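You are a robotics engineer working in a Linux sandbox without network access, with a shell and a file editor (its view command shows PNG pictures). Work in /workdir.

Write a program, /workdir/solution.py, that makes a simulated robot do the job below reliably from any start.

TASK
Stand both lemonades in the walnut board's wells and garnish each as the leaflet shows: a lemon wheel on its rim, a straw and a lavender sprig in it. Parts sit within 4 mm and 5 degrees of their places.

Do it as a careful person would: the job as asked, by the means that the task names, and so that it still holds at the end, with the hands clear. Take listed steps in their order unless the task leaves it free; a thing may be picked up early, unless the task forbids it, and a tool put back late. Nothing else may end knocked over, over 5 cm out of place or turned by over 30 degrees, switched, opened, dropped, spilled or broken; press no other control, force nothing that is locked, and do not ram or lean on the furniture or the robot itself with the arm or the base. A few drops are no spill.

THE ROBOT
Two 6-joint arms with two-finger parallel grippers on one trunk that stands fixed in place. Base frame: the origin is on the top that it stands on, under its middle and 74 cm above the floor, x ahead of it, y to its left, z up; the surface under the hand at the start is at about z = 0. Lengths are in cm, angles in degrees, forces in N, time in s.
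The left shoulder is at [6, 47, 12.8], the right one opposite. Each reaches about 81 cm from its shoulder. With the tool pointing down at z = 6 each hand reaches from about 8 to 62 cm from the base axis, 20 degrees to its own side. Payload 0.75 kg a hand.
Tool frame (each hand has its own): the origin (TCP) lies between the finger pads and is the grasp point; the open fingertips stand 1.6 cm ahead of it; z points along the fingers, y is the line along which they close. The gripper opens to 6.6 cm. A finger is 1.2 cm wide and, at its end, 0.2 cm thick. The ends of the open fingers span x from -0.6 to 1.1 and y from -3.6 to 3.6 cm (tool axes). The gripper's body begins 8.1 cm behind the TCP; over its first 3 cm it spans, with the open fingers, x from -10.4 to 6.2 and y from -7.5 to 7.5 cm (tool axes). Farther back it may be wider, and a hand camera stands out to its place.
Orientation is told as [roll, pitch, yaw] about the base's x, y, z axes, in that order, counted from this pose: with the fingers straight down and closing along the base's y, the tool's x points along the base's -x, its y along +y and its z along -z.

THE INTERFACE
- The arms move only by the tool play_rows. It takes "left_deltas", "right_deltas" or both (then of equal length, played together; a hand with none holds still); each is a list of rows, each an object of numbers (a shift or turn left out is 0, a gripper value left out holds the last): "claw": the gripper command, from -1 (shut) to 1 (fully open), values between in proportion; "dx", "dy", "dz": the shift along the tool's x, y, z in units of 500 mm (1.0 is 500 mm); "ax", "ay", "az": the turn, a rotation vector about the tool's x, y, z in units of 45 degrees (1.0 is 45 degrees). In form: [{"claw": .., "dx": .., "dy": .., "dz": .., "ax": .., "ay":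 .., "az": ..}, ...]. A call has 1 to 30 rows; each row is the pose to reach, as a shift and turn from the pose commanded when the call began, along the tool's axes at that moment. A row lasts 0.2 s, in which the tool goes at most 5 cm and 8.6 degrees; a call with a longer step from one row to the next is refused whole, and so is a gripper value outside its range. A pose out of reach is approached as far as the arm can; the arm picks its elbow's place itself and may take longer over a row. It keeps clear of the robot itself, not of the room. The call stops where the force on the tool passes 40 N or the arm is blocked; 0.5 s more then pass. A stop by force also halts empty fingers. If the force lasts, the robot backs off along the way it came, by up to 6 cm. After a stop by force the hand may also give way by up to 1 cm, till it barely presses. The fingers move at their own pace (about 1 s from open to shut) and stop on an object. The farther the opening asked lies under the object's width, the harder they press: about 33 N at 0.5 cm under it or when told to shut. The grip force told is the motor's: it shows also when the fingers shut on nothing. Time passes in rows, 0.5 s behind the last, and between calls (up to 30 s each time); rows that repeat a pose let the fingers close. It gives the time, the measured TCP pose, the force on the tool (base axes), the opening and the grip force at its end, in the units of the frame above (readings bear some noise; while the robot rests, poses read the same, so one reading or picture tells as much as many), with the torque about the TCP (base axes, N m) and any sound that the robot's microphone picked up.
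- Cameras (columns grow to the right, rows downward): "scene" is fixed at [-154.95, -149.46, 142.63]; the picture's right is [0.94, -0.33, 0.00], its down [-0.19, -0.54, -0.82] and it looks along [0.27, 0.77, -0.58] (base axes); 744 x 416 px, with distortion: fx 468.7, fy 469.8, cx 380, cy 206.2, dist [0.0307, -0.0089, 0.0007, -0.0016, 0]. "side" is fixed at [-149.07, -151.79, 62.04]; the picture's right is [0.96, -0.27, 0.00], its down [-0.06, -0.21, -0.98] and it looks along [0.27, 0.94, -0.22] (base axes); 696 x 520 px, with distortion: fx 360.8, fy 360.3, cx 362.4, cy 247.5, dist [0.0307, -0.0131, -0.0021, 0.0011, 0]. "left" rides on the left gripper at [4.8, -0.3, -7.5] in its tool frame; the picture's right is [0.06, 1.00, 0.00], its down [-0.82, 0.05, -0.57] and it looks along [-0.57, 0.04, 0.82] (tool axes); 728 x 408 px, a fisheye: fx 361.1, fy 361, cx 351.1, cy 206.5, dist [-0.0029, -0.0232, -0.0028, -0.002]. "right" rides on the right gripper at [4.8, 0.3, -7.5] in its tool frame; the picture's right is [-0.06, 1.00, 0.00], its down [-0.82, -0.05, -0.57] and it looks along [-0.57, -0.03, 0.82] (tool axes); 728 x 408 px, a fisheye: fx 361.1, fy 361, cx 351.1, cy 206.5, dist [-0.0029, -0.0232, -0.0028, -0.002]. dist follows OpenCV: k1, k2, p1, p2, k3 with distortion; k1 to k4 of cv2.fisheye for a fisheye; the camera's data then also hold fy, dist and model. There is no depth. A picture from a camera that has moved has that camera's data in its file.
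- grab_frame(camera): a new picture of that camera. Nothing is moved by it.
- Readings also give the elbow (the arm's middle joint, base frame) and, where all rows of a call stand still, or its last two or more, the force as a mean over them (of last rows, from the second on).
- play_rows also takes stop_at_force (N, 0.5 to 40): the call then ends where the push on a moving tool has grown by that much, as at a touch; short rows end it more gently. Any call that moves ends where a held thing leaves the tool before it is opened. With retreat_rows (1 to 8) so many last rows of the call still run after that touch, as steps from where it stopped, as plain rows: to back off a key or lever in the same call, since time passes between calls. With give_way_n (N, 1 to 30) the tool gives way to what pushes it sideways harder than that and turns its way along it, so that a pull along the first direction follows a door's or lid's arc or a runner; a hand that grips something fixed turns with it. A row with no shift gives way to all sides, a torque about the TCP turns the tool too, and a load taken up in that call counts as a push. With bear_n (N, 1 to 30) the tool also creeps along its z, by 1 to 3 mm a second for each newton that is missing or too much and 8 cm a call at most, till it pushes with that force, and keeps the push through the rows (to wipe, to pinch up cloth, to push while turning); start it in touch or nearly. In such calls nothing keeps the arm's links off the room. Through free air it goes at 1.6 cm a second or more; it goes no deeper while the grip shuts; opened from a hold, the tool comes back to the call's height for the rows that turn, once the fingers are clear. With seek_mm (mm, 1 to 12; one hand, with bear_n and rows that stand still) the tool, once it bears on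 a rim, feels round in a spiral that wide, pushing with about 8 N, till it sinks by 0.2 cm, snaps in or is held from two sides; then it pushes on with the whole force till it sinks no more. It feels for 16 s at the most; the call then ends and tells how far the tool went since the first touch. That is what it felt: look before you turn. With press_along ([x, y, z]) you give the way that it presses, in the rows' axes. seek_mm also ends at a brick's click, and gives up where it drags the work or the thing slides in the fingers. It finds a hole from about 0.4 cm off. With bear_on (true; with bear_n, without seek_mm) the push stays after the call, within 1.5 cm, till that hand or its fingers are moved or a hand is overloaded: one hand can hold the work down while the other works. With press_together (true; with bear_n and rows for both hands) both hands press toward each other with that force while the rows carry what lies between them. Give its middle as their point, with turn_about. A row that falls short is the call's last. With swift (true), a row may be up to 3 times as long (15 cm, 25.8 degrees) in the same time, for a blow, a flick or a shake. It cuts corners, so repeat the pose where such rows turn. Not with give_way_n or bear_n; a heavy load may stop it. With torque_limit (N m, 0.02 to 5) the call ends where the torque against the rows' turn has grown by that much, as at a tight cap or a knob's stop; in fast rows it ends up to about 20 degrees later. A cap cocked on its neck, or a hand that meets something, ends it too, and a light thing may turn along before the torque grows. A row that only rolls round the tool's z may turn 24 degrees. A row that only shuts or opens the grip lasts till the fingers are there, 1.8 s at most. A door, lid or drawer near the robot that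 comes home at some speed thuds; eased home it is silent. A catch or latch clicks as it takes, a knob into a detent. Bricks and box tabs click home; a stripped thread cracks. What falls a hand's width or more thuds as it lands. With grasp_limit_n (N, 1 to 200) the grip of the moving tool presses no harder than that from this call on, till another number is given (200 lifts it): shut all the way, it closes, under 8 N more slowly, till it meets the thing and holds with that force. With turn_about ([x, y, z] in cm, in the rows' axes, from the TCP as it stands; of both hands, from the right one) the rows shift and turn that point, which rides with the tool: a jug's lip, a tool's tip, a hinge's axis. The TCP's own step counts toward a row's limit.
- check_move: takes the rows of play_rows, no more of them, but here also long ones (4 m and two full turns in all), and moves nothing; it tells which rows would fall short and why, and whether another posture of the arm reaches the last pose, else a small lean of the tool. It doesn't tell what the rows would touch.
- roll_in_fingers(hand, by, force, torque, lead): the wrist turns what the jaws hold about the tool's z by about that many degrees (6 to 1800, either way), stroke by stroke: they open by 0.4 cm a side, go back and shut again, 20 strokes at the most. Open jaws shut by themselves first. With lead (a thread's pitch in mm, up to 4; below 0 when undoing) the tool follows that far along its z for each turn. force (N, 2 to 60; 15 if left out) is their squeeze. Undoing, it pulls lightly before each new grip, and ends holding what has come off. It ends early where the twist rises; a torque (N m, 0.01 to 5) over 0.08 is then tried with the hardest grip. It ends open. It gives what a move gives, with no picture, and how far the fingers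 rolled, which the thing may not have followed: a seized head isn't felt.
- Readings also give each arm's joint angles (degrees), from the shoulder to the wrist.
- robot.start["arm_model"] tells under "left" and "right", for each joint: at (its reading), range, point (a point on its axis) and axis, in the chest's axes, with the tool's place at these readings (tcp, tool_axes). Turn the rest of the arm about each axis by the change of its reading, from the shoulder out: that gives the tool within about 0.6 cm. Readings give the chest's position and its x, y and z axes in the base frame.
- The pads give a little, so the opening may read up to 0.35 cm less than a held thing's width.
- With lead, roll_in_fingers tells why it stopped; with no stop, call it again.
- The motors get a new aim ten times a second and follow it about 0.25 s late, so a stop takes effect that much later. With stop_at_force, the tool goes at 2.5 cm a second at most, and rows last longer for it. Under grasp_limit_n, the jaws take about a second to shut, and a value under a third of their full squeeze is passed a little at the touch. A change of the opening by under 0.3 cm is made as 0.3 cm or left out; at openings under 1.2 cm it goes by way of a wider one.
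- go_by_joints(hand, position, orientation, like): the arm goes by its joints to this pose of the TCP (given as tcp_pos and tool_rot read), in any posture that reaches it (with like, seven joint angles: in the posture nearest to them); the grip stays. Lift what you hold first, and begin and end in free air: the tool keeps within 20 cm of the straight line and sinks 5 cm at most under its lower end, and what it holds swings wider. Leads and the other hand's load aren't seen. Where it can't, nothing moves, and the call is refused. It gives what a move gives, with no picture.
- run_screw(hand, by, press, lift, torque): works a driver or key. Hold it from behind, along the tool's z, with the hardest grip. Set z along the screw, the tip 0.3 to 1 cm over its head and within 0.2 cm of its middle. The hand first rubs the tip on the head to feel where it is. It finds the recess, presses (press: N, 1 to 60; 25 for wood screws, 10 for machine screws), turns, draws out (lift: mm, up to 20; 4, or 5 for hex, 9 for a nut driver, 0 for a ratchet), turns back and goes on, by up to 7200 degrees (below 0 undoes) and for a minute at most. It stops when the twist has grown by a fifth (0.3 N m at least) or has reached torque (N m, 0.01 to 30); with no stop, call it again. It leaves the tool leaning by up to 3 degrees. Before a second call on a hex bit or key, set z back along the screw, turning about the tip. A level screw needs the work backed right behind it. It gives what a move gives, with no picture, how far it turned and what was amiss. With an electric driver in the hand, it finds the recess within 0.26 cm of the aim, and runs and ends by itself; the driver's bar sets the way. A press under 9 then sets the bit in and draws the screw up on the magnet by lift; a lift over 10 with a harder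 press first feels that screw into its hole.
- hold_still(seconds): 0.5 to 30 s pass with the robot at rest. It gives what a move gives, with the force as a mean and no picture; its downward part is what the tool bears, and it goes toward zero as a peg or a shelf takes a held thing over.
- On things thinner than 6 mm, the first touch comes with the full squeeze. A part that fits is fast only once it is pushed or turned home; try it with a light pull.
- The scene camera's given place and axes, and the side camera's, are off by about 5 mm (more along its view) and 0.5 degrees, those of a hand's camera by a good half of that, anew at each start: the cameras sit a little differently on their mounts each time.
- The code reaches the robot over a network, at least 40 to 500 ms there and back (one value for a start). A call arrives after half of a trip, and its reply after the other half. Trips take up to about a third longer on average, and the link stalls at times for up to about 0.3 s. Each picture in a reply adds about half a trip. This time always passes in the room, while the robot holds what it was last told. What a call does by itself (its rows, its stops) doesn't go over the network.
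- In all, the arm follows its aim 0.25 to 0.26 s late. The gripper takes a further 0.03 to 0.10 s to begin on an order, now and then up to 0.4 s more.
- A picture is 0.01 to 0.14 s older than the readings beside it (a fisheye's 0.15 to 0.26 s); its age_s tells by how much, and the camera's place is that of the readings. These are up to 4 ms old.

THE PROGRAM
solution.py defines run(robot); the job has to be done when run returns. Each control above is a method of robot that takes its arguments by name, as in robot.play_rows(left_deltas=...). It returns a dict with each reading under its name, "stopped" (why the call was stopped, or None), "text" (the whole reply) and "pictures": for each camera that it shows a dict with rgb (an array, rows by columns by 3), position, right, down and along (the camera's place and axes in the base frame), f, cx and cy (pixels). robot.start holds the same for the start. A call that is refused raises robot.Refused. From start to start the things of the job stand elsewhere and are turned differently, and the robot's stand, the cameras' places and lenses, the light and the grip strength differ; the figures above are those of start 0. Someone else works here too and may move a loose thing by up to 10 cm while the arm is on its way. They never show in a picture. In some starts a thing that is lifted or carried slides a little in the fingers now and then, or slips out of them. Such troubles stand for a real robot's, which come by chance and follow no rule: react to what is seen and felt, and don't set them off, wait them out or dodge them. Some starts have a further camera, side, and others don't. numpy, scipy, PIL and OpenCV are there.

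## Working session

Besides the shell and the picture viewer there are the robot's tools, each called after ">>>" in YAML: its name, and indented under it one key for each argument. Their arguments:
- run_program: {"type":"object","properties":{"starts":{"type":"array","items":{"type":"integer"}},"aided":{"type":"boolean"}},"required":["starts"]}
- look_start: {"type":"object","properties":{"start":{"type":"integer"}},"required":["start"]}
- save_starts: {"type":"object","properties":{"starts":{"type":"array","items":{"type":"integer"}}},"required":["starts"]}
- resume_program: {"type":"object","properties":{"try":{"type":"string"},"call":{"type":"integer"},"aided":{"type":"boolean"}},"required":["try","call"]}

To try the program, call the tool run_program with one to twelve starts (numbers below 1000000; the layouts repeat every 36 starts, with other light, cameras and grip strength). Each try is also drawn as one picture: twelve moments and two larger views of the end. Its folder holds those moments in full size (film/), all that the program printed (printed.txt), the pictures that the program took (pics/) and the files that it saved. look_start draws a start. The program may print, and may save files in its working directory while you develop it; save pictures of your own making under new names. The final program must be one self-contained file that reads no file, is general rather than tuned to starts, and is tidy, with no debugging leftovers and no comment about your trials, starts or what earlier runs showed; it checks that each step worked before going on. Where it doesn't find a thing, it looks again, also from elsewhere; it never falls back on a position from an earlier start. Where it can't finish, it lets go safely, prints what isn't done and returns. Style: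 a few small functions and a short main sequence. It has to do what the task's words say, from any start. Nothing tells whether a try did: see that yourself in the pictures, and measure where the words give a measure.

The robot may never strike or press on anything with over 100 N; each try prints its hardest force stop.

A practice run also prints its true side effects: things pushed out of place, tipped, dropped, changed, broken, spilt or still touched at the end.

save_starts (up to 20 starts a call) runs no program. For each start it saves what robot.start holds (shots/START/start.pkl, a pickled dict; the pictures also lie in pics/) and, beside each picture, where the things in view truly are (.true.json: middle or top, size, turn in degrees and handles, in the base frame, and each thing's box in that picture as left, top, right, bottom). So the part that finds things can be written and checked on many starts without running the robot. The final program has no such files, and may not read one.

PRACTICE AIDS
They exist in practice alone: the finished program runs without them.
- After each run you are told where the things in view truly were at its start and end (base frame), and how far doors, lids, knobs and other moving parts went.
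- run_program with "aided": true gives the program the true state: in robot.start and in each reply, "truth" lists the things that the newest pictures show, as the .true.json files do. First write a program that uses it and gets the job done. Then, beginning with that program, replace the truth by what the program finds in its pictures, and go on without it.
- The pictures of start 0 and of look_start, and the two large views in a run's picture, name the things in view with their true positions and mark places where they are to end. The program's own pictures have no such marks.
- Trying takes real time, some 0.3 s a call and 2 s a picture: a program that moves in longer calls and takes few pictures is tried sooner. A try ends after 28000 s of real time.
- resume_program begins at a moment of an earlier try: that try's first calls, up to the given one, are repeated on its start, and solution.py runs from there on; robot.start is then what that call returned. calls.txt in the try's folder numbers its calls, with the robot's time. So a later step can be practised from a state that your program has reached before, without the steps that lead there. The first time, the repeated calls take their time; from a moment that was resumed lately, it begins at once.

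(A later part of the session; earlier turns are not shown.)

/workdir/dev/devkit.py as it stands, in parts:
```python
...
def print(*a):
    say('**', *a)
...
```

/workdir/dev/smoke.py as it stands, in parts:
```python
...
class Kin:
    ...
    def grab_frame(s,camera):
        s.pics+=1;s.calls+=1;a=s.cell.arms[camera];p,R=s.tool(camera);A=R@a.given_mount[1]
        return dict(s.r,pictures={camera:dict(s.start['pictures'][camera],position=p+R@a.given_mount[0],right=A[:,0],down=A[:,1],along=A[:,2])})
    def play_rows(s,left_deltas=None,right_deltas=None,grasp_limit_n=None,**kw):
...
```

```bash
cd /workdir; cat > /tmp/head.py <<'E'
import numpy as np
def run(robot):
    H='left'
    def raw(gaps, force=None, quiet=False):
        rows = [dict(claw=float(np.clip(2 * g / 6.6 - 1, -1, 1))) for g in gaps]
        r = robot.play_rows(**{H+'_deltas':rows}, **({"grasp_limit_n": force} if force else {}))
        if not quiet or r['stopped']: print('%.2f/%.1f%s' % (r[H+"_finger_gap"], r[H+"_gripper_force"], '!'+r['stopped'] if r['stopped'] else ''), end=' ')
    def see():
        r = robot.grab_frame(camera=H)
        print([(t['centre'], t['yaw'], t['tilt']) for t in r.get("truth", []) if "sprig" in t["name"]][:1])
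    script(raw, see)
E
cat /tmp/head.py > solution.py; cat >> solution.py <<'E'
def script(raw, see):
    for gap, force in ((0.75, 12), (0.5, 12), (0, 12), (0, 7), (0, 10), (0, 14), (0.6,14)):
        print(gap, force, end=': ')
        for i in range(10):
            raw([gap]*8, force); raw([3.0]*4, None, True)
        see()
E
grep -n "FORCE\|grasp_limit" old/src_0300/*.py old/src_0900/*.py old/src_1430/*.py old/e_cell.py old/c_arm.py | cut -c1-220; cat runs/105_start72/printed.txt | grep '^0.75' | cut -c1-16 | tr '\n' ' '
```

```text
old/src_0300/c_things.py:48:    FORCE to one of the GAPS and lifts it by LIFT; it may slide down by SLIDES. To set it: SEAT is the place of its
old/src_0300/c_things.py:134:    HAND, WIDE, PITCHES, FORCE, GAPS, LIFT, SLIDES = "left", OPEN, (30, 22, 38, 46), 40, (5.1, 6.0), 4.5, (0, 1.3, 2.6)
old/src_0300/c_things.py:159:    HAND, PITCHES, FORCE, GAPS, LIFT = "right", (35, 28, 42, 20, 50, 10, 58, 0), 5, (0.35, 0.9), 4.5
old/src_0300/c_things.py:201:    HAND, FORCE, GAPS, LIFT = "right", 12, (0.45, 1.0), 6.5
old/src_0300/c_things.py:231:    HAND, FORCE, GAPS, LIFT = "left", 3, (0.7, 1.4), 9.5
old/src_0300/d_arm.py:142:        limit = {"grasp_limit_n": force} if force else {}
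old/src_0300/g_steps.py:173:    arm.grip(0, force=thing.FORCE)
old/src_0900/c_things.py:48:    GAP with FORCE and lifts it by LIFT; it may slide down by SLIDES. To set it: SEAT is the place of its origin
old/src_0900/c_things.py:134:    HAND, WIDE, PITCHES, FORCE, GAP, LIFT, SLIDES = "left", OPEN, (30, 22, 38, 46), 40, 4.95, 4.5, (0, 1.3, 2.6)
old/src_0900/c_things.py:159:    HAND, PITCHES, FORCE, GAP, LIFT = "right", (35, 28, 42, 20, 50, 10, 58, 0), 5, 0.35, 4.5
old/src_0900/c_things.py:201:    HAND, FORCE, GAP, LIFT = "right", 12, 0.35, 6.5
old/src_0900/c_things.py:232:    HAND, FORCE, GAP, LIFT = "left", 4, 0.83, 9.5
old/src_0900/d_arm.py:142:        limit = {"grasp_limit_n": force} if force else {}
old/src_0900/g_steps.py:181:    arm.grip(thing.GAP, thing.GAP, force=thing.FORCE)
old/src_0900/g_steps.py:296:        arm.grip(held.GAP, held.GAP, force=held.FORCE)
old/src_1430/c_things.py:47:    To take it: the HAND leans by one of PITCHES, comes from one of SPINS, squeezes with FORCE to one of the
old/src_1430/c_things.py:125:    HAND, PITCHES, FORCE, GAPS, LIFT = "left", (30, 22, 38, 46), 30, (5.1, 6.0), 3.0
old/src_1430/c_things.py:146:    HAND, PITCHES, FORCE, GAPS, LIFT = "right", (35, 28, 42, 20, 50, 10), 5, (0.35, 0.9), 4.5
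old/src_1430/c_things.py:183:    HAND, FORCE, GAPS, LIFT = "right", 12, (0.45, 1.0), 6.5
old/src_1430/c_things.py:202:    HAND, FORCE, GAPS, LIFT = "left", 3, (0.7, 1.4), 9.5
old/src_1430/d_arm.py:122:        limit = {"grasp_limit_n": force} if force else {}
old/src_1430/g_steps.py:85:        arm.grip(0, kind.FORCE)
old/c_arm.py:117:        limit = {"grasp_limit_n": force} if force else {}
0.75>0.86/14.5 N 0.75>0.86/11.3 N 0.75>0.86/12.7 N 0.75>0.85/13.2 N 0.75>0.87/5.5 No 0.75>0.85/10.8 N 0.75>0.87/5.4 No 0.75>0.85/13.1 N 0.75>0.85/12.2 N 0.75>0.85/11.7 N 0.75>0.85/11.8 N 0.75>0.87/5.6 No 0.75>0.85/12.8 N 0.75>0.81/19.8 N 0.75>0.85/12.0 N 0.75>0.86/6.4 No 0.75>0.83/16.7 N 0.75>0.84/14.1 N 0.75>0.86/6.4 No 0.75>0.84/14.3 N 0.75>0.86/5.4 No 0.75>0.81/17.1 N 0.75>0.84/12.3 N 0.75>0.86/5.4 No 0.75>0.85/11.7 N 
```

>>> resume_program:
  try: "102_start72"
  call: 876
  aided: true

```text
start 72: the program ran to its end; ended at 1918 s after 147 calls; force stops 0; side effects: none; picture: runs/106_start72/film.png
truly, at the start (base frame, cm): walnut serving board middle [20.1, -0.5, 0.9], turned -94.0 degrees; slim lemonade glass middle [15.6, 18.7, 7.5], turned -124.0 degrees; slit lemon wheel middle [6.8, -22.1, 3.2], turned -32.0 degrees; copper straw middle [25.2, -22.7, 10.6], turned -79.0 degrees; cut lavender sprig middle [27.7, 19.5, 11.2], turned -91.0 degrees; slim lemonade glass middle [11.2, 33.9, 7.5], turned -74.0 degrees; slit lemon wheel middle [3.9, -26.8, 3.2], turned -32.0 degrees; copper straw middle [26.3, -28.2, 10.6], turned -79.0 degrees; cut lavender sprig middle [35.2, 28.8, 11.2], turned -111.0 degrees; leaflet middle [42.7, -6.6, 13.3], turned -89.0 degrees; bamboo straw holder middle [25.7, -25.4, 2.5], turned -79.0 degrees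; white bud vase middle [27.1, 22.0, 3.5], turned -90.0 degrees; white bud vase middle [35.0, 31.4, 3.5], turned -109.0 degrees; steel garnish dish middle [8.2, -26.2, 1.8], turned -122.0 degrees
truly, at the end (base frame, cm): walnut serving board middle [20.1, -0.5, 0.9], turned -94.0 degrees; slim lemonade glass middle [19.6, -6.3, 8.3], turned -110.0 degrees; slit lemon wheel middle [19.5, -9.1, 15.4], turned -94.0 degrees; copper straw middle [20.4, -5.8, 12.0], turned -62.0 degrees; cut lavender sprig middle [27.3, 19.5, 11.1], turned -165.0 degrees; slim lemonade glass middle [20.6, 5.5, 8.3], turned 82.0 degrees; slit lemon wheel middle [20.8, 8.1, 15.4], turned -93.0 degrees; copper straw middle [21.1, 5.0, 12.0], turned -26.0 degrees; cut lavender sprig middle [19.0, -5.7, 13.5], turned -106.0 degrees; white bud vase middle [27.0, 22.1, 3.5], turned -88.0 degrees; white bud vase middle [35.0, 31.4, 3.5], turned -109.0 degrees; leaflet middle [42.7, -6.6, 13.3], turned -89.0 degrees; bamboo straw holder middle [25.7, -25.4, 2.5], turned -79.0 degrees; steel garnish dish middle [8.2, -26.2, 1.8], turned -122.0 degrees
0.75 12: 0.86/11.5 0.85/19.0 0.85/13.7 0.83/14.1 0.83/13.5 0.83/12.6 0.82/14.4 0.81/14.6 0.81/15.4 0.81/14.8 [([27.4, 19.4, 11.1], -100.0, 24)]
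0.5 12: 0.81/15.3 0.81/15.2 0.81/15.5 0.81/14.5 0.82/13.5 0.81/14.3 0.81/14.4 0.80/14.7 0.80/14.6 0.80/15.6 [([27.4, 19.4, 11.1], -108.0, 24)]
0 12: 0.79/15.2 0.79/15.1 0.79/14.6 0.79/14.8 0.79/14.9 0.80/13.3 0.79/14.8 0.78/15.2 0.79/13.6 0.78/14.0 [([27.4, 19.4, 11.1], -127.0, 24)]
0 7: 0.84/8.5 0.86/5.9 0.75/19.5 0.86/5.1 0.75/19.9 0.80/13.1 0.85/8.1 0.88/5.4 0.74/22.8 0.86/6.0 [([27.4, 19.4, 11.1], -142.0, 24)]
0 10: 0.76/18.1 0.76/19.2 0.80/14.3 0.79/14.2 0.79/15.4 0.80/14.5 0.81/13.4 0.80/14.5 0.80/14.9 0.80/14.9 [([27.3, 19.4, 11.1], -152.0, 24)]
0 14: 0.81/12.8 0.82/13.1 0.82/13.1 0.82/13.5 0.82/13.1 0.81/14.3 0.83/12.2 0.83/13.6 0.83/13.1 0.83/13.4 [([27.3, 19.4, 11.1], -161.0, 24)]
0.6 14: 0.81/15.9 0.84/12.7 0.83/13.3 0.84/12.4 0.84/12.7 0.83/14.0 0.79/22.9 0.84/12.6 0.84/13.3 0.80/21.0 [([27.3, 19.5, 11.1], -165.0, 24)]
```

```bash
cd /workdir; cp old/final_D.py solution.py
```

```text
(no output)
```

```bash
cd /workdir; cat /tmp/head.py > solution.py; cat >> solution.py <<'E'
def script(raw, see):
    for gap, force in ((0.75, 200), (0.75, 200),(0.75, 200),(0.75, 200),(0.75, 200),(0, 14), (0, 14), (0, 7)):
        print(gap, force, end=': ')
        raw([gap]*8, force)
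        for i in range(7): raw([gap]*2)
        raw([3.0]*4, None, True); print()
    for force in (16, 18, 20, 22, 24, 26, 28, 30):
        print(force, end=': ')
        raw([0]*8, force); raw([0]*8); raw([3.0]*4, None, True); see()
E
```

```text
(no output)
```

>>> resume_program:
  try: "102_start72"
  call: 876
  aided: true

```text
start 72: the program ran to its end; ended at 1692 s after 104 calls; force stops 0; side effects: none; picture: runs/107_start72/film.png
truly, at the start (base frame, cm): walnut serving board middle [20.1, -0.5, 0.9], turned -94.0 degrees; slim lemonade glass middle [15.6, 18.7, 7.5], turned -124.0 degrees; slit lemon wheel middle [6.8, -22.1, 3.2], turned -32.0 degrees; copper straw middle [25.2, -22.7, 10.6], turned -79.0 degrees; cut lavender sprig middle [27.7, 19.5, 11.2], turned -91.0 degrees; slim lemonade glass middle [11.2, 33.9, 7.5], turned -74.0 degrees; slit lemon wheel middle [3.9, -26.8, 3.2], turned -32.0 degrees; copper straw middle [26.3, -28.2, 10.6], turned -79.0 degrees; cut lavender sprig middle [35.2, 28.8, 11.2], turned -111.0 degrees; leaflet middle [42.7, -6.6, 13.3], turned -89.0 degrees; bamboo straw holder middle [25.7, -25.4, 2.5], turned -79.0 degrees; white bud vase middle [27.1, 22.0, 3.5], turned -90.0 degrees; white bud vase middle [35.0, 31.4, 3.5], turned -109.0 degrees; steel garnish dish middle [8.2, -26.2, 1.8], turned -122.0 degrees
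truly, at the end (base frame, cm): walnut serving board middle [20.1, -0.5, 0.9], turned -94.0 degrees; slim lemonade glass middle [19.6, -6.3, 8.3], turned -110.0 degrees; slit lemon wheel middle [19.5, -9.1, 15.4], turned -94.0 degrees; copper straw middle [20.4, -5.8, 12.0], turned -62.0 degrees; cut lavender sprig middle [27.4, 19.4, 11.1], turned -122.0 degrees; slim lemonade glass middle [20.6, 5.5, 8.3], turned 82.0 degrees; slit lemon wheel middle [20.8, 8.1, 15.4], turned -93.0 degrees; copper straw middle [21.1, 5.0, 12.0], turned -26.0 degrees; cut lavender sprig middle [19.0, -5.7, 13.5], turned -106.0 degrees; white bud vase middle [27.1, 22.0, 3.5], turned -89.0 degrees; white bud vase middle [35.0, 31.4, 3.5], turned -109.0 degrees; leaflet middle [42.7, -6.6, 13.3], turned -89.0 degrees; bamboo straw holder middle [25.7, -25.4, 2.5], turned -79.0 degrees; steel garnish dish middle [8.2, -26.2, 1.8], turned -122.0 degrees
0.75 200: 0.86/14.5 0.86/14.1 0.86/15.0 0.85/14.0 0.85/14.6 0.85/14.3 0.85/14.5 0.85/14.4 
0.75 200: 0.85/12.5 0.85/12.5 0.85/12.1 0.85/12.7 0.85/12.5 0.85/12.3 0.85/12.8 0.85/12.0 
0.75 200: 0.85/14.1 0.85/14.2 0.85/14.5 0.84/14.0 0.84/13.4 0.84/14.3 0.85/13.8 0.84/13.7 
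0.75 200: 0.85/13.0 0.85/12.6 0.85/12.7 0.85/12.0 0.84/12.4 0.84/12.1 0.84/12.2 0.85/12.5 
0.75 200: 0.87/5.8 0.87/5.7 0.87/5.7 0.87/5.3 0.87/5.7 0.87/6.0 0.87/5.6 0.87/5.9 
0 14: 0.85/12.1 0.85/11.7 0.85/12.1 0.85/12.3 0.85/11.8 0.85/12.4 0.85/11.7 0.85/12.1 
0 14: 0.85/15.1 0.84/14.3 0.84/14.7 0.84/15.0 0.84/14.6 0.84/14.8 0.84/14.6 0.84/14.8 
0 7: 0.86/5.6 0.86/5.5 0.86/5.6 0.86/5.6 0.86/5.7 0.86/5.7 0.86/5.6 0.86/6.1 
16: 0.80/23.5 0.80/23.8 [([27.4, 19.4, 11.2], -106.0, 24)]
18: 0.80/22.4 0.80/22.9 [([27.4, 19.4, 11.2], -110.0, 24)]
20: 0.81/19.5 0.81/19.4 [([27.4, 19.4, 11.2], -113.0, 24)]
22: 0.78/25.3 0.78/24.4 [([27.4, 19.4, 11.1], -115.0, 24)]
24: 0.80/19.3 0.80/18.8 [([27.4, 19.4, 11.2], -117.0, 24)]
26: 0.77/25.0 0.77/25.8 [([27.4, 19.4, 11.2], -118.0, 24)]
28: 0.76/25.6 0.76/26.4 [([27.4, 19.4, 11.2], -119.0, 24)]
30: 0.72/33.0 0.72/32.9 [([27.4, 19.4, 11.1], -122.0, 24)]
```

```bash
cd /workdir; cp old/final_D.py solution.py
```

```text
(no output)
```

```bash
cd /workdir; cat > solution.py <<'E'
def run(robot):
    r = robot.start
    print(r['text'][:420], r['stopped'])
    r = robot.grab_frame(camera='left')
    print([(t['centre'], t['yaw'], t['tilt'], t['size']) for t in r.get("truth", []) if "sprig" in t["name"]])
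E
```

```text
(no output)
```

>>> resume_program:
  try: "102_start72"
  call: 877
  aided: true

```text
start 72: the program ran to its end; ended at 1534 s after 1 calls; force stops 0; side effects: gn sprig1 is still touched; picture: runs/108_start72/film.png
truly, at the start (base frame, cm): walnut serving board middle [20.1, -0.5, 0.9], turned -94.0 degrees; slim lemonade glass middle [15.6, 18.7, 7.5], turned -124.0 degrees; slit lemon wheel middle [6.8, -22.1, 3.2], turned -32.0 degrees; copper straw middle [25.2, -22.7, 10.6], turned -79.0 degrees; cut lavender sprig middle [27.7, 19.5, 11.2], turned -91.0 degrees; slim lemonade glass middle [11.2, 33.9, 7.5], turned -74.0 degrees; slit lemon wheel middle [3.9, -26.8, 3.2], turned -32.0 degrees; copper straw middle [26.3, -28.2, 10.6], turned -79.0 degrees; cut lavender sprig middle [35.2, 28.8, 11.2], turned -111.0 degrees; leaflet middle [42.7, -6.6, 13.3], turned -89.0 degrees; bamboo straw holder middle [25.7, -25.4, 2.5], turned -79.0 degrees; white bud vase middle [27.1, 22.0, 3.5], turned -90.0 degrees; white bud vase middle [35.0, 31.4, 3.5], turned -109.0 degrees; steel garnish dish middle [8.2, -26.2, 1.8], turned -122.0 degrees
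truly, at the end (base frame, cm): walnut serving board middle [20.1, -0.5, 0.9], turned -94.0 degrees; slim lemonade glass middle [19.6, -6.3, 8.3], turned -110.0 degrees; slit lemon wheel middle [19.5, -9.1, 15.4], turned -94.0 degrees; copper straw middle [20.4, -5.8, 12.0], turned -62.0 degrees; cut lavender sprig middle [27.4, 19.4, 11.2], turned -94.0 degrees; slim lemonade glass middle [20.6, 5.5, 8.3], turned 82.0 degrees; slit lemon wheel middle [20.8, 8.1, 15.4], turned -93.0 degrees; copper straw middle [21.1, 5.0, 12.0], turned -26.0 degrees; cut lavender sprig middle [19.0, -5.7, 13.5], turned -106.0 degrees; white bud vase middle [27.1, 22.0, 3.5], turned -90.0 degrees; white bud vase middle [35.0, 31.4, 3.5], turned -109.0 degrees; leaflet middle [42.7, -6.6, 13.3], turned -89.0 degrees; bamboo straw holder middle [25.7, -25.4, 2.5], turned -79.0 degrees; steel garnish dish middle [8.2, -26.2, 1.8], turned -122.0 degrees
time_s: 1533.5
left_tcp_pos: [27.0, 15.48, 20.78]
left_tool_rot: [15.8, -36.3, -44.1]
left_ft_force: [0.3, -0.5, 0.0]
left_mean force: [0.06, -0.1, -0.28]
left_wrist_torque: [0.0, 0.05, 0.03]
left_finger_gap: 0.86
left_gripper_force: 15.0
left_joint angles: [71.7, -11.6, 0.0, 115.3, -37.2, 56.6, 48.4]
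left_elbow: [5.91, 47.23, 43.38]
right_tcp_pos: [17.83, -36.88, 33.4]
right_tool_rot: [6.2, -13.5, 47.1]
right_ft_for None
[([27.4, 19.4, 11.2], -94.0, 23, [1.2, 1.2, 23.0]), ([19.0, -5.7, 13.5], -106.0, 3, [1.2, 1.2, 23.0])]
```

```bash
cd /workdir; cp old/final_D.py solution.py
```

```text
(no output)
```

```bash
cd /workdir; cat > solution.py <<'E'
def run(robot):
    r = robot.start
    print(r['text'][:260].replace('\n', '; '), r['stopped'])
    r = robot.grab_frame(camera='left')
    print([(t['centre'], t['yaw'], t['tilt'], t['size']) for t in r.get("truth", []) if "sprig" in t["name"]])
E
```

```text
(no output)
```

>>> resume_program:
  try: "102_start72"
  call: 878
  aided: true

```text
start 72: the program ran to its end; ended at 1538 s after 1 calls; force stops 0; side effects: gn sprig1 broken; gn sprig1 is still touched; picture: runs/109_start72/film.png
truly, at the start (base frame, cm): walnut serving board middle [20.1, -0.5, 0.9], turned -94.0 degrees; slim lemonade glass middle [15.6, 18.7, 7.5], turned -124.0 degrees; slit lemon wheel middle [6.8, -22.1, 3.2], turned -32.0 degrees; copper straw middle [25.2, -22.7, 10.6], turned -79.0 degrees; cut lavender sprig middle [27.7, 19.5, 11.2], turned -91.0 degrees; slim lemonade glass middle [11.2, 33.9, 7.5], turned -74.0 degrees; slit lemon wheel middle [3.9, -26.8, 3.2], turned -32.0 degrees; copper straw middle [26.3, -28.2, 10.6], turned -79.0 degrees; cut lavender sprig middle [35.2, 28.8, 11.2], turned -111.0 degrees; leaflet middle [42.7, -6.6, 13.3], turned -89.0 degrees; bamboo straw holder middle [25.7, -25.4, 2.5], turned -79.0 degrees; white bud vase middle [27.1, 22.0, 3.5], turned -90.0 degrees; white bud vase middle [35.0, 31.4, 3.5], turned -109.0 degrees; steel garnish dish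 middle [8.2, -26.2, 1.8], turned -122.0 degrees
truly, at the end (base frame, cm): walnut serving board middle [20.1, -0.5, 0.9], turned -94.0 degrees; slim lemonade glass middle [19.6, -6.3, 8.3], turned -110.0 degrees; slit lemon wheel middle [19.5, -9.1, 15.4], turned -94.0 degrees; copper straw middle [20.4, -5.8, 12.0], turned -62.0 degrees; cut lavender sprig middle [27.5, 15.0, 19.8], turned -94.0 degrees; slim lemonade glass middle [20.6, 5.5, 8.3], turned 82.0 degrees; slit lemon wheel middle [20.8, 8.1, 15.4], turned -93.0 degrees; copper straw middle [21.1, 5.0, 12.0], turned -26.0 degrees; cut lavender sprig middle [19.0, -5.7, 13.5], turned -106.0 degrees; white bud vase middle [27.1, 22.0, 3.5], turned -90.0 degrees; leaflet middle [42.7, -6.6, 13.3], turned -89.0 degrees; bamboo straw holder middle [25.7, -25.4, 2.5], turned -79.0 degrees; white bud vase middle [35.0, 31.4, 3.5], turned -109.0 degrees; steel garnish dish middle [8.2, -26.2, 1.8], turned -122.0 degrees
time_s: 1537.9; left_tcp_pos: [27.67, 11.35, 29.6]; left_tool_rot: [15.7, -36.5, -45.2]; left_ft_force: [0.4, -2.3, 1.4]; left_wrist_torque: [0.08, -0.03, 0.04]; left_finger_gap: 0.86; left_gripper_force: 14.9; left_joint angles: [72.6, -5.8, 0.0, 92.4, -32.3, 70.4,  None
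[([27.5, 15.0, 19.8], -94.0, 22, [1.2, 1.2, 23.0]), ([19.0, -5.7, 13.5], -106.0, 3, [1.2, 1.2, 23.0])]
```

>>> resume_program:
  try: "102_start72"
  call: 880
  aided: true

```text
start 72: the program ran to its end; ended at 1545 s after 1 calls; force stops 0; side effects: gn sprig1 broken; gn sprig1 is still touched; picture: runs/110_start72/film.png
truly, at the start (base frame, cm): walnut serving board middle [20.1, -0.5, 0.9], turned -94.0 degrees; slim lemonade glass middle [15.6, 18.7, 7.5], turned -124.0 degrees; slit lemon wheel middle [6.8, -22.1, 3.2], turned -32.0 degrees; copper straw middle [25.2, -22.7, 10.6], turned -79.0 degrees; cut lavender sprig middle [27.7, 19.5, 11.2], turned -91.0 degrees; slim lemonade glass middle [11.2, 33.9, 7.5], turned -74.0 degrees; slit lemon wheel middle [3.9, -26.8, 3.2], turned -32.0 degrees; copper straw middle [26.3, -28.2, 10.6], turned -79.0 degrees; cut lavender sprig middle [35.2, 28.8, 11.2], turned -111.0 degrees; leaflet middle [42.7, -6.6, 13.3], turned -89.0 degrees; bamboo straw holder middle [25.7, -25.4, 2.5], turned -79.0 degrees; white bud vase middle [27.1, 22.0, 3.5], turned -90.0 degrees; white bud vase middle [35.0, 31.4, 3.5], turned -109.0 degrees; steel garnish dish middle [8.2, -26.2, 1.8], turned -122.0 degrees
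truly, at the end (base frame, cm): walnut serving board middle [20.1, -0.5, 0.9], turned -94.0 degrees; slim lemonade glass middle [19.6, -6.3, 8.3], turned -110.0 degrees; slit lemon wheel middle [19.5, -9.1, 15.4], turned -94.0 degrees; copper straw middle [20.4, -5.8, 12.0], turned -62.0 degrees; cut lavender sprig middle [19.3, -1.2, 17.8], turned -64.0 degrees; slim lemonade glass middle [20.6, 5.5, 8.3], turned 82.0 degrees; slit lemon wheel middle [20.8, 8.1, 15.4], turned -93.0 degrees; copper straw middle [21.1, 5.0, 12.0], turned -26.0 degrees; cut lavender sprig middle [19.0, -5.7, 13.5], turned -106.0 degrees; leaflet middle [42.7, -6.6, 13.3], turned -89.0 degrees; bamboo straw holder middle [25.7, -25.4, 2.5], turned -79.0 degrees; white bud vase middle [27.1, 22.0, 3.5], turned -90.0 degrees; steel garnish dish middle [8.2, -26.2, 1.8], turned -122.0 degrees; white bud vase middle [35.0, 31.4, 3.5], turned -109.0 degrees
time_s: 1544.9; left_tcp_pos: [19.13, -0.34, 27.95]; left_tool_rot: [-5.2, -49.8, -1.5]; left_ft_force: [0.4, 4.2, -1.9]; left_wrist_torque: [-0.07, 0.03, -0.08]; left_finger_gap: 0.86; left_gripper_force: 14.9; left_joint angles: [92.5, 18.6, 0.0, 68.7, -49.6, 87.3, None
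[([19.3, -1.2, 17.8], -64.0, 6, [1.2, 1.2, 23.0]), ([19.0, -5.7, 13.5], -106.0, 3, [1.2, 1.2, 23.0])]
```

>>> resume_program:
  try: "102_start72"
  call: 881
  aided: true

```text
start 72: the program ran to its end; ended at 1547 s after 1 calls; force stops 0; side effects: gn sprig1 broken; gn sprig1 is still touched; picture: runs/111_start72/film.png
truly, at the start (base frame, cm): walnut serving board middle [20.1, -0.5, 0.9], turned -94.0 degrees; slim lemonade glass middle [15.6, 18.7, 7.5], turned -124.0 degrees; slit lemon wheel middle [6.8, -22.1, 3.2], turned -32.0 degrees; copper straw middle [25.2, -22.7, 10.6], turned -79.0 degrees; cut lavender sprig middle [27.7, 19.5, 11.2], turned -91.0 degrees; slim lemonade glass middle [11.2, 33.9, 7.5], turned -74.0 degrees; slit lemon wheel middle [3.9, -26.8, 3.2], turned -32.0 degrees; copper straw middle [26.3, -28.2, 10.6], turned -79.0 degrees; cut lavender sprig middle [35.2, 28.8, 11.2], turned -111.0 degrees; leaflet middle [42.7, -6.6, 13.3], turned -89.0 degrees; bamboo straw holder middle [25.7, -25.4, 2.5], turned -79.0 degrees; white bud vase middle [27.1, 22.0, 3.5], turned -90.0 degrees; white bud vase middle [35.0, 31.4, 3.5], turned -109.0 degrees; steel garnish dish middle [8.2, -26.2, 1.8], turned -122.0 degrees
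truly, at the end (base frame, cm): walnut serving board middle [20.1, -0.5, 0.9], turned -94.0 degrees; slim lemonade glass middle [19.6, -6.3, 8.3], turned -110.0 degrees; slit lemon wheel middle [19.5, -9.1, 15.4], turned -94.0 degrees; copper straw middle [20.4, -5.8, 12.0], turned -62.0 degrees; cut lavender sprig middle [19.0, -1.3, 14.3], turned -65.0 degrees; slim lemonade glass middle [20.6, 5.5, 8.3], turned 82.0 degrees; slit lemon wheel middle [20.8, 8.1, 15.4], turned -93.0 degrees; copper straw middle [21.1, 5.0, 12.0], turned -26.0 degrees; cut lavender sprig middle [19.0, -5.7, 13.5], turned -106.0 degrees; leaflet middle [42.7, -6.6, 13.3], turned -89.0 degrees; white bud vase middle [27.1, 22.0, 3.5], turned -90.0 degrees; bamboo straw holder middle [25.7, -25.4, 2.5], turned -79.0 degrees; steel garnish dish middle [8.2, -26.2, 1.8], turned -122.0 degrees; white bud vase middle [35.0, 31.4, 3.5], turned -109.0 degrees
time_s: 1546.8; left_tcp_pos: [18.8, -0.37, 24.43]; left_tool_rot: [-5.0, -49.6, -1.7]; left_ft_force: [0.4, 4.1, -1.5]; left_wrist_torque: [-0.07, 0.04, -0.07]; left_finger_gap: 0.86; left_gripper_force: 14.9; left_joint angles: [92.9, 18.8, 0.0, 75.0, -49.9, 83.5,  None
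[([19.0, -1.3, 14.3], -65.0, 6, [1.2, 1.2, 23.0]), ([19.0, -5.7, 13.5], -106.0, 3, [1.2, 1.2, 23.0])]
```

```bash
cd /workdir; cp old/final_D.py solution.py
```

```text
(no output)
```

```bash
cd /workdir; grep -l "HARMS" runs/*/solution.py | head -3; grep -l "FORCE, GAP, LIFT = \"left\", 4\|\"left\", 3," runs/*/solution.py | tail -2; for r in runs/03[1-9]_start29 runs/04[0-2]_start29; do echo "== $r $(wc -l < $r/solution.py)"; cat $r/printed.txt | tail -3 | cut -c1-300; done 2>/dev/null | head -70; for i in 5 6 7 8 9 10; do echo "--lab$i"; head -30 dev/lab$i.py | cut -c1-200 | head -14; done
```

```text
runs/085_start38/solution.py
runs/085_start47/solution.py
runs/085_start57/solution.py
runs/047_start20/solution.py
runs/047_start30/solution.py
== runs/031_start29 1741
    CTX['n'], s = SNAP
                  ^^^^
NameError: name 'SNAP' is not defined. Did you mean: 'SNAPS'?
== runs/032_start29 1741
 770  1206 p6   1.8 gap 1.82 grip 0.1 sprig [17.1, -3.3, 13.5] t 2 yaw -153.0 straw [18.3, -3.1, 12.0] t 0
 773  1209 p7   2.2 gap 2.24 grip 0.1 sprig [17.1, -3.3, 13.5] t 2 yaw -153.0 straw [18.3, -3.1, 12.0] t 0
 776  1212 p8   3 gap 3.04 grip 0.0 sprig [17.1, -3.3, 13.5] t 2 yaw -153.0 straw [18.3, -3.1, 12.0] t 0
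== runs/033_start29 1759
 0 z 13.8 t2 ahead 1.14 left -0.00 F 23 gap 0.83 -> t2 moved 0.0 0.1 straw t0
 1 z 14.1 t1 ahead 1.12 left  0.11 F 4 gap 0.93 -> t12 moved 1.7 1.2 straw t0
== runs/034_start29 1761
 0 z 13.8 t1 ahead 1.12 left  0.01 F 23 gap 0.83 -> t2 moved 0.0 0.1 straw t0
 1 z 14.1 t1 ahead 1.27 left  0.16 F 4 gap 0.93 -> t12 moved 1.9 1.1 straw t0
== runs/035_start29 1766
start [17.4, -3.1, 13.7] 1 [18.4, -3.1, 12.0] straw in tool [ 1.21 -0.08  3.28] head [ 1.68 -0.05  2.16]
shift  0.00 hand [-0.01  0.   -0.02] | gap 1.25 head [-0.07 -0.34] straw [-0.08 -0.4 ] rel  0.01 t0 | gap 1.73 head [-0.33 -0.38] straw [-0.35 -0.44] rel  0.02 t1
shift  0.10 hand [-0.    0.07 -0.33] | gap 1.34 head [-0.63  0.01] straw [0.2  0.46] rel -0.83 t8 | gap 1.73 head [-0.59  0.75] straw [0.19 0.39] rel -0.78 t8
== runs/036_start29 1760
 0 z 13.5 t3 ahead 1.07 left  0.07 ( 0.11) -> t3 moved 0.0 0.0 straw t0
 1 z 13.5 t2 ahead 1.10 left -0.17 (-0.11) -> t12 moved 1.6 0.9 straw t0
== runs/037_start29 1760
 0 z 13.5 t4 ahead 1.13 left -0.16 (-0.06) -> t17 moved 1.6 0.7 straw t0
== runs/038_start29 1763
  File "solution.py", line 753, in check_hold
    raise Slipped(self, thing)
<run_path>.Slipped: the lavender sprig has slipped out of the fingers
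== runs/039_start29 1760
 0 z 13.8 t3 ahead 1.05 left  0.02 ( 0.03) -> t3 moved 0.0 0.0 straw t0 dyaw 0
 1 z 13.8 t2 ahead 0.95 left  0.01 (-0.01) -> t13 moved 2.1 0.7 straw t11 dyaw -1
== runs/040_start29 1760
 0 z 13.6 t3 ahead 1.03 left -0.08 (-0.04) -> t11 moved 1.4 1.2 straw t0 dyaw 3
== runs/041_start29 1740
  File "solution.py", line 794, in play
    raise Trouble(f"the {self.hand} arm falls short of its aim")
<run_path>.Trouble: the left arm falls short of its aim
== runs/042_start29 1740
--lab5


def truths(arm, near):
    arm.look(); return true_one('Sprig', near), true_one('Straw', near)


def lab(cell):
    t0 = time.time(); rnd = np.random.default_rng(int(t0))
    arm = next(a for a in cell.arms.values() if a.held); thing = arm.held.carried(*arm.tool); near = thing.place(11.5 * Z)
    well = int(np.argmin([np.linalg.norm(cell.placed[Glass, w].p[:2] - near[:2]) for w in (0, 1)]))
    s, w = truths(arm, near); R0 = thing.R; off = near - s['at']; off[2] = 0; dz = near[2] - s['at'][2]
    u = unit(thing.R[:, 2] * [1, 1, 0]); v = np.cross(Z, u); straw = (w['at'] + off) * [1, 1, 0]
    for trial in range(60):
        if time.time() - t0 > 600: break
--lab6


def truths(arm, near):
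    v = arm.look(); return v, true_one('Sprig', near), true_one('Straw', near)


def moved_in(held, hue, centre, before, after):
    points = centre + grid((-1.6, -2), (1.6, 2), 0.01)[..., :1] * Y + grid((-1.6, -2), (1.6, 2), 0.01)[..., 1:] * held.R[:, 2]
    old, new = (view.at(hue, view.pixels(view.tool[0] + points @ view.tool[1].T)) for view in (before, after))
    match = cv2.matchTemplate(np.float32(new), np.float32(old[80:-80, 80:-80]), cv2.TM_CCOEFF_NORMED)
    return (np.array(np.unravel_index(np.argmax(match), match.shape)) - (80, 80)) / 100


def lab(cell):
--lab7


def lab(cell):
    rnd = np.random.default_rng(3)
    arm = next(a for a in cell.arms.values() if a.held)
    arm.move(shifted(arm.pose, 16 * Z - X), step=1); arm.move(shifted(arm.pose, 8 * X + 5 * Y), step=1); arm.move(shifted(arm.pose, -12 * Z), step=1)
    q0 = arm.q.copy(); pose = lambda q: pose_of(arm.hand, *arm.true_tool(q)); log = []
    for trial in range(48):
        sign = rnd.choice([-1, 1], 6); q = q0 + rnd.uniform(-.2, .2, 6)
        arm.move(pose(q - sign * 2.5), step=1); far = arm.q.copy(); arm.move(pose(q), step=.7)
        v = arm.look(); t = [t for t in PICS[-1]['truth'] if 'sprig' in t['name'] and t['centre'][2] > 15]
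        log.append(dict(sign=sign, far=far, q=arm.q.copy(), vq=v.q, aim=q, view=_vd(v), true=t, believed=arm.held.carried(*arm.tool).place(11.5 * Z), joints=arm.reply.get('left_joint angles'), cal=arm
    REC.append(dict(tag='play', log=log, views=[]))
--lab8


def extra(cell):
    rnd = np.random.default_rng(int(CTX['t'] * 10)); cell.setbacks.clear()
    while CTX['t'] < LIMIT - 60:
        if not open_parts(cell):
            if len(cell.sound(*KINDS)) < 8 or CTX['t'] > LIMIT - 230: return
            cell.setbacks.clear(); well = int(rnd.integers(2)); cell.verdicts[Sprig, well] = False; say('EXTRA', well)
        kind, well = open_parts(cell)[0]
        trouble = attempt(advance, cell, kind, well)
        if trouble: cell.setbacks[kind, well] += 1; attempt(recover, cell, kind, trouble)
--lab9


def _stances(arm, held, thing, spins, way, obstacles, whim=0, _old=stances):
    if spins is not Sprig.SIDES: return _old(arm, held, thing, spins, way, obstacles, whim)
    out = []
    for dev in (0, 8, 16, 24, 32, 40, 48):
        out += [(c + 0.3 * dev, t) for c, t in _old(arm, held, thing, np.array([270 + dev, 270 - dev]), way, obstacles, whim)]
    return sorted(out, key=lambda x: x[0])[:3]
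stances = _stances
Sprig.DROP = 0.2


def across(held, view):
    cells = grid((-1.5, -1.3), (1.5, 1.3), 0.02)
--lab10


def assemble(cell):
    def raw(arm, gaps, force=None):
        rows = [{"claw": float(np.clip(2 * g / OPEN - 1, -1, 1))} for g in gaps]
        arm.read(arm.call("play_rows", **{arm.hand + "_deltas": rows}, **({"grasp_limit_n": force} if force else {})))
        return '%.2f/%.1f%s' % (arm.gap, arm.squeeze, '!' if arm.reply['stopped'] else '')
    def wait(arm, s=0.5):
        arm.read(arm.call('hold_still', seconds=s)); return '%.2f/%.1f' % (arm.gap, arm.squeeze)
    def series(arm, kind, schemes, reps):
        home = arm.pose; up = unit(np.array(CTX['fit'].things[0].R[:, 2]))
        for rep in range(reps):
            for start, cmd, limit in schemes:
                raw(arm, [start] * 2, 200); a = raw(arm, [cmd] * 8, limit); say('GRIP', kind.__name__, start, cmd, limit, a, wait(arm, 1))
```

```bash
cd /workdir; for r in runs/049_start40 runs/05*_start40 runs/06*_start40 runs/07[0-2]_start40; do echo "== $r $(wc -l < $r/solution.py)"; [ $(wc -l < $r/solution.py) -lt 100 ] && tail -2 $r/solution.py | cut -c1-170; cat $r/printed.txt | tail -2 | cut -c1-260; done 2>/dev/null; cat runs/072_start40/solution.py | head -40
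```

```text
== runs/049_start40 8
    for _ in range(3):
        show("wait", robot.hold_still(seconds=1))
wait 0.87 14.3 [-0.6, 0.0, 0.2] None 
wait 0.87 14.0 [0.0, 0.3, -0.7] None 
== runs/050_start40 21
def scheme(raw, wait):
    raw([3.3]*4); raw([2.8]*4); return raw([0]*8, 2)
0.84/19.8 | 0.87/12.2 | 0.84/13.5 | 0.84/11.8 | 0.90/4.4 | 0.84/11.5 | 0.96/0.9 | 0.75/21.8 | 0.75/22.6 | 0.81/15.9 | 1.07/2.0 | 1.01/2.1 | 0.87/11.6 | 0.75/22.6 | 0.81/15.7 | 0.84/11.9 | 0.84/11.3 | 0.75/22.8 | 0.96/0.5 | 0.75/22.4 | 0.81/15.8 | 0.84/11.9 | 0
== runs/051_start40 15
        print(start, cmd, limit, *out)
    raw([3] * 4, 200)
                                           ~^^^^^^^^^^
KeyError: 'time_s'
== runs/052_start40 2
def run(robot):
    print(robot.hold_still(seconds=1)["text"])
chest position: [0.02, 0.0, 12.81]
chest axes: [[1.0, 0.0, 0.0], [0.0, 1.0, 0.0], [0.0, 0.0, 1.0]]
== runs/053_start40 18
                out.append(first.split('/')[0] + '>' + raw([g]) + ' ' + fmt(robot.hold_still(seconds=0.8))[:-4])
            print(name, g, *out, sep=' | ')
from3 | 0.85 | 3.02>0.84/13.8[0.93]1.4s 1.22/0.0[0.93] | 3.02>0.84/15.2[0.84]1.6s 0.81/18.7[0.84] | 3.02>0.84/14.7[0.90]1.6s 0.96/3.4[0.90]
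from3 | 0.8 | 3.02>0.84/15.1[0.78]1.6s 0.84/14.9[0.78] | 3.02>0.84/13.6[0.75]1.2s 0.84/14.0[0.75] | 3.04>0.81/14.2[0.72]1.2s 0.84/14.7[0.72]
== runs/054_start40 21
def scheme(raw, wait):
    raw([1.3]*4); return raw([0.75]*8, 200) + " " + wait()
0.87/16.4 0.87/16.0 | 0.84/16.8 0.84/17.6 | 0.84/12.6 0.84/12.3 | 0.84/17.2 0.84/16.7 | 0.84/16.0 0.84/16.0 | 0.81/17.3 0.81/17.1 | 0.81/17.2 0.81/16.9 | 0.78/17.9 0.78/17.7 | 0.78/18.3 0.78/18.3 | 0.78/17.7 0.78/17.6 | 0.81/17.8 0.81/17.6 | 0.81/17.6 0.81/17.
== runs/055_start40 21
def scheme(raw, wait):
    return raw([0.75]) + " " + wait(3)
0.90/15.6 0.87/14.4
== runs/056_start40 21
def scheme(raw, wait):
    return raw([0.8]*8) + " " + wait(10)
0.87/12.9 0.87/12.2
== runs/057_start40 21
def scheme(raw, wait):
    return " ".join([raw([g]) for g in (1.8, 1.2, 1.7, 1.1, 1.6, 1.0, 1.55, 0.95, 3, 0.8)] + [wait(10)])
1.80/0.1 1.19/0.0 1.71/0.0 0.84/25.2 1.54/0.1 1.04/0.2 1.54/0.1 0.96/2.4 2.96/0.0 0.90/5.2 0.90/5.1
== runs/058_start40 21
def scheme(raw, wait):
    return " ".join([raw([g]) for g in (1.5, 0.95)] + [wait(10)])
1.51/0.1 0.84/29.4! 0.84/29.1
== runs/059_start40 21
def scheme(raw, wait):
    return raw([0], 12) + " " + wait()
0.90/10.8 0.90/10.9 | 0.87/13.5 0.87/12.7 | 0.84/14.0 0.84/14.1 | 0.87/12.5 0.87/12.1 | 0.87/17.5 0.84/16.3 | 0.87/10.6 0.87/10.9 | 0.81/16.7 0.81/16.6 | 0.81/16.8 0.81/16.7 | 0.81/16.6 0.81/16.7 | 0.81/16.3 0.81/15.3 | 0.87/12.9 0.87/13.0 | 0.84/18.3 0.84/18.
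== runs/060_start40 12
    r = raw([0.75]); print(r["text"]); print([k for k in r if "left" not in k and "right" not in k]); see(); raw([3]); see()
    cv2.imwrite("/tmp/v.png", cv2.resize(np.hstack(ims), None, fx=2, fy=2, interpolation=cv2.INTER_CUBIC)); cv2.imwrite("v.png", cv2.resize(np.hstack(ims), None, fx=2, fy
['stopped', 'text', 'taken', 'truth', 'pictures'] [{'name': 'cut lavender sprig', 'centre': [37.5, 23.5, 11.2], 'size': [1.2, 1.2, 23.0], 'yaw': -58.0, 'tilt': 23, 'foot_top_z': [0.3, 22.1]}]
['stopped', 'text', 'taken', 'truth', 'pictures'] [{'name': 'cut lavender sprig', 'centre': [37.6, 23.5, 11.2], 'size': [1.2, 1.2, 23.0], 'yaw': -59.0, 'tilt': 24, 'foot_top_z': [0.3, 22.0]}]
== runs/061_start40 23
        go(0, 0, dz)
        a = see(); b = raw([0.75] * 4, 200); c = see(); raw([3]); print(dz, a, '|', b, c, '|', see())
0.4 3.04/0.1 w35.0 | 0.87/14.3 0.87/15.0 w26.8 | 2.96/0.1 w32.5
0 2.96/0.0 w31.9 | 0.90/12.8 0.90/12.9 w25.7 | 2.99/0.2 w32.4
== runs/062_start40 26
            b = raw([want] * 4, limit); c = see(); raw([3]); out.append(b + ' ' + c + ' > ' + see().split()[1])
        print(want, limit, *out, sep=' | ')
0.75 | 3 | 0.81/22.9 0.81/22.8 w28.5 > w33.1 | 0.78/28.0 0.78/28.0 w27.7 > w33.3 | 0.81/22.5 0.81/23.0 w28.2 > w32.7
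0 | 3 | 0.87/3.6 0.87/3.6 w28.4 > w33.8 | 0.81/22.7 0.81/22.4 w28.0 > w33.8 | 0.81/23.1 0.81/22.4 w28.4 > w33.4
== runs/063_start40 23
    for rep in range(6):
        b = raw([0.75] * 8, 200); c = see(); raw([3]); print(b, c, end=' | ')
2.99/0.0 w39.6
0.84/16.7 0.84/17.3 w28.1 | 0.87/16.1 0.87/16.2 w28.3 | 0.84/17.7 0.84/17.5 w27.6 | 0.84/20.0 0.84/20.3 w28.6 | 0.84/21.8 0.84/21.7 w28.8 | 0.84/21.3 0.84/21.7 w29.6 | 
== runs/064_start40 23
    for rep in range(1):
        b = raw([0] * 8, 3); c = see(); raw([3]); print(b, c, see(), end=' | ')
2.99/0.1 w38.9
0.93/3.3 0.93/3.2 w29.5 3.04/0.2 w33.5 | 
== runs/065_start40 24
        print(raw([0.75] * 8, 200), end=' | '); raw([3])
    print(see())
0.84/22.0
0.87/15.9 | 0.84/17.9 | 0.84/17.9 | 0.84/14.3 | 0.84/16.0 | 3.04/0.1 w32.9
== runs/066_start40 22
    raw([3.3] * 4); raw([2.8] * 4)
    print(raw([0] * 8, 2), see()); raw([3]); print(see())
0.84/19.8 0.84/20.0 w28.0
3.04/0.1 w33.5
== runs/067_start40 15
    for rep in range(4):
        print(raw([0.75] * 8, 200), end=' | '); raw([3])
spin [40.67, 21.19, 21.38] [21.2, -35.6, -1.7] None
0.84/16.4 | 0.84/13.4 | 0.84/15.5 | 0.84/16.6 | 
== runs/068_start40 15
    for rep in range(4):
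        print(raw([0.75] * 8, 200), end=' | '); raw([3])
spin [40.98, 21.47, 21.12] [-2.1, -31.6, -34.5] None
0.84/16.2 | 0.87/14.2 | 0.84/17.2 | 0.84/14.6 | 
== runs/069_start40 14
    spin(25); print(raw([0.75] * 8, 200)); raw([3])
    spin(-50); print(raw([0.75] * 8, 200)); raw([3])
spin [40.96, 21.58, 21.14] [-2.2, -32.0, -34.9] None
0.87/12.3
== runs/070_start40 13
def script(raw, spin):
    spin(25); print(raw([0] * 8, 200)); raw([3]); print(raw([0] * 8, 200)); raw([3])
0.75/32.7
0.75/33.2
== runs/071_start40 13
def script(raw, spin):
    spin(7); print(raw([0.75] * 8, 200))
spin [40.59, 21.43, 21.47] [12.7, -33.0, -13.5] None
0.84/16.1
== runs/072_start40 13
def script(raw, spin):
    spin(-7); print(raw([0.75] * 8, 200))
spin [40.89, 21.32, 21.12] [6.7, -31.6, -22.6] None
0.84/15.9
import numpy as np
def run(robot):
    def raw(gaps, force=None):
        rows = [dict(claw=float(np.clip(2 * g / 6.6 - 1, -1, 1))) for g in gaps]
        r = robot.play_rows(left_deltas=rows, **({"grasp_limit_n": force} if force else {}))
        return '%.2f/%.1f%s' % (r["left_finger_gap"], r["left_gripper_force"], '!' if r['stopped'] else '')
    def spin(by):
        n = int(abs(by) // 5) + 1
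        rows = [dict(zip(("ax", "ay", "az"), (np.array([-0.826, 0.03, -0.562]) * a / 45).tolist())) for a in np.linspace(0, by, n + 1)[1:]]
        r = robot.play_rows(left_deltas=rows + rows[-1:], turn_about=[0.35, 0, 1.05]); print('spin', r['left_tcp_pos'], r['left_tool_rot'], r['stopped'])
    script(raw, spin)
def script(raw, spin):
    spin(-7); print(raw([0.75] * 8, 200))
```

```bash
cd /workdir; cat runs/063_start40/solution.py; for r in 049 055 056 060 061 064 066 067 069 071; do echo "== $r"; head -c 700 runs/${r}_start40/printed.txt; echo; done; cat dev/data.py | head -20
```

```text
import numpy as np, cv2
def run(robot):
    def raw(gaps, force=None, **move):
        rows = [dict(claw=float(np.clip(2 * g / 6.6 - 1, -1, 1)), **move) for g in gaps]
        r = robot.play_rows(left_deltas=rows, **({"grasp_limit_n": force} if force else {}))
        return '%.2f/%.1f%s' % (r["left_finger_gap"], r["left_gripper_force"], '!' if r['stopped'] else '')
    ims = []
    def see():
        r = robot.hold_still(seconds=0.5); im = robot.grab_frame(camera="left")["pictures"]["left"]["rgb"]
        ims.append(im[0:260, 300:420][::-1, ::-1, ::-1])
        c = im[:, 305:415].astype(float); dark = np.clip((150 - c[..., 1]) / 50, 0, 1); w = dark.sum(1)
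        top = np.flatnonzero(w[:140] > 18)[0]
        return '%.2f/%.1f w%.1f' % (r["left_finger_gap"], r["left_gripper_force"], w[top:top + 45].mean())
    at = [np.zeros(3)]
    def go(*to):
        to = np.array(to, float); raw([3] * 4, **dict(zip(("dx", "dy", "dz"), ((to - at[0]) / 50).tolist()))); at[0] = to
    script(raw, see, go)
    n = 12; ims += [0 * ims[0]] * (-len(ims) % n)
    cv2.imwrite("v.png", np.vstack([np.hstack(ims[i:i + n]) for i in range(0, len(ims), n)]))
def script(raw, see, go):
    go(0, 0, 0.7); print(see())
    for rep in range(6):
        b = raw([0.75] * 8, 200); c = see(); raw([3]); print(b, c, end=' | ')
== 049
start 2.99 0.2 [0.2, 1.8, -0.7] None 
grip 0.87 14.3 [0.5, -0.3, 0.4] None 3]
right_elbow: [-6.09, -55.0, 39.71]
left joints allow a turn about the tool's z of: [210.0, -130.0]
chest position: [0.02, 0.0, 12.81]
chest axes: [[1.0, 0.0, 0.0], [0.0, 1.0, 0.0], [0.0, 0.0, 1.0]]
wait 0.87 14.4 [0.7, 0.2, 0.5] None 
wait 0.87 14.3 [-0.6, 0.0, 0.2] None 
wait 0.87 14.0 [0.0, 0.3, -0.7] None 

== 055
0.90/15.6 0.87/14.4

== 056
0.87/12.9 0.87/12.2

== 060
['stopped', 'text', 'taken', 'truth', 'pictures'] [{'name': 'cut lavender sprig', 'centre': [37.6, 23.5, 11.2], 'size': [1.2, 1.2, 23.0], 'yaw': -57.0, 'tilt': 24, 'foot_top_z': [0.3, 22.1]}]
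['stopped', 'text', 'taken', 'truth', 'pictures'] [{'name': 'cut lavender sprig', 'centre': [37.6, 23.5, 11.2], 'size': [1.2, 1.2, 23.0], 'yaw': -57.0, 'tilt': 24, 'foot_top_z': [0.3, 22.1]}]
time_s: 1562.4
left_tcp_pos: [40.68, 21.5, 21.36]
left_tool_rot: [9.8, -32.2, -18.0]
left_ft_force: [-1.2, 2.2, -0.2]
left_mean force: [-0.97, 1.25, -0.02]
left_wrist_torque: [-0.11, 0.0, -0.05]
left_finger_gap: 0.84
left_gripper_force: 17.0
left_joint angles: [47.1, -1.5, 0.0, 100.9, -27.9, 59.5, 41.8]
left_elbow:
== 061
1.2 2.99/0.0 w40.3 | 0.84/11.3 0.84/11.7 w33.2 | 3.04/0.0 w37.5
0.8 3.04/0.0 w37.2 | 0.84/13.9 0.84/14.4 w28.4 | 3.04/0.0 w34.9
0.4 3.04/0.1 w35.0 | 0.87/14.3 0.87/15.0 w26.8 | 2.96/0.1 w32.5
0 2.96/0.0 w31.9 | 0.90/12.8 0.90/12.9 w25.7 | 2.99/0.2 w32.4

== 064
2.99/0.1 w38.9
0.93/3.3 0.93/3.2 w29.5 3.04/0.2 w33.5 | 
== 066
0.84/19.8 0.84/20.0 w28.0
3.04/0.1 w33.5

== 067
spin [40.67, 21.19, 21.38] [21.2, -35.6, -1.7] None
0.84/16.4 | 0.84/13.4 | 0.84/15.5 | 0.84/16.6 | 
== 069
spin [40.67, 21.19, 21.38] [21.2, -35.6, -1.7] None
0.84/16.4
spin [40.96, 21.58, 21.14] [-2.2, -32.0, -34.9] None
0.87/12.3

== 071
spin [40.59, 21.43, 21.47] [12.7, -33.0, -13.5] None
0.84/16.1

exec(open('/workdir/dev/rec.py').read())
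def old_runs():
    """(name, start, {hand:[pictures]})"""
    for d in sorted(glob.glob('/workdir/runs/00[45]_*')):
        L=pickle.load(open(d+'/log.pkl','rb'));F=pickle.load(open(d+'/fits.pkl','rb'))
        yield d[-8:],L[0][1],{h:[f[2] for f in F if f[0]==h][1:] for h in SIDE}
    d=pickle.load(open('/workdir/runs/009_start3/rec.pkl','rb'))
    yield 'start3',d['start'],{h:[r['picture'] for r in d['rec'][:18] if r['hand']==h] for h in SIDE}
def calibrated(start,pics):
    arms=[Arm(Fake(start),h) for h in SIDE];S=[];board=None
    for a in arms[::-1]:
        fit_mount(a,[a.view_of(p,6.6) for p in pics[a.hand][:6]])
        for p in pics[a.hand]:
            v=a.view_of(p,6.6);n=sum(s[0] is a for s in S)
            s=sight_board(v,spot_board(v) if n<1 else [board]+spot_board(v,1))
            if s:
                S.append((a,v.q,s[1]))
                if n<2: board=calibrate(arms,S,s[0] if board is None else board)
    board=calibrate(arms,S,board)
    return arms,board,[a.view_of(p,6.6) for a in arms for p in pics[a.hand]]
```

```bash
cd /workdir; cat > /tmp/head.py <<'E'
import numpy as np
def run(robot):
    def raw(gaps, force=None):
        rows = [dict(claw=float(np.clip(2 * g / 6.6 - 1, -1, 1))) for g in gaps]
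        r = robot.play_rows(left_deltas=rows, **({"grasp_limit_n": force} if force else {}))
        return '%.2f/%.1f%s' % (r["left_finger_gap"], r["left_gripper_force"], '!' + r['stopped'] if r['stopped'] else '')
    def spin(by):
        n = int(abs(by) // 5) + 1
        rows = [dict(zip(("ax", "ay", "az"), (np.array([-0.826, 0.0, -0.562]) * a / 45).tolist())) for a in np.linspace(0, by, n + 1)[1:]]
        r = robot.play_rows(left_deltas=rows + rows[-1:], turn_about=[0.35, 0, 1.05]); print('spin', r['left_tcp_pos'], r['left_tool_rot'], r['stopped'])
    script(raw, spin)
E
cat /tmp/head.py > solution.py; cat >> solution.py <<'E'
def script(raw, spin):
    spin(-8); print(raw([0.75] * 8, 200))
E
```

```text
(no output)
```

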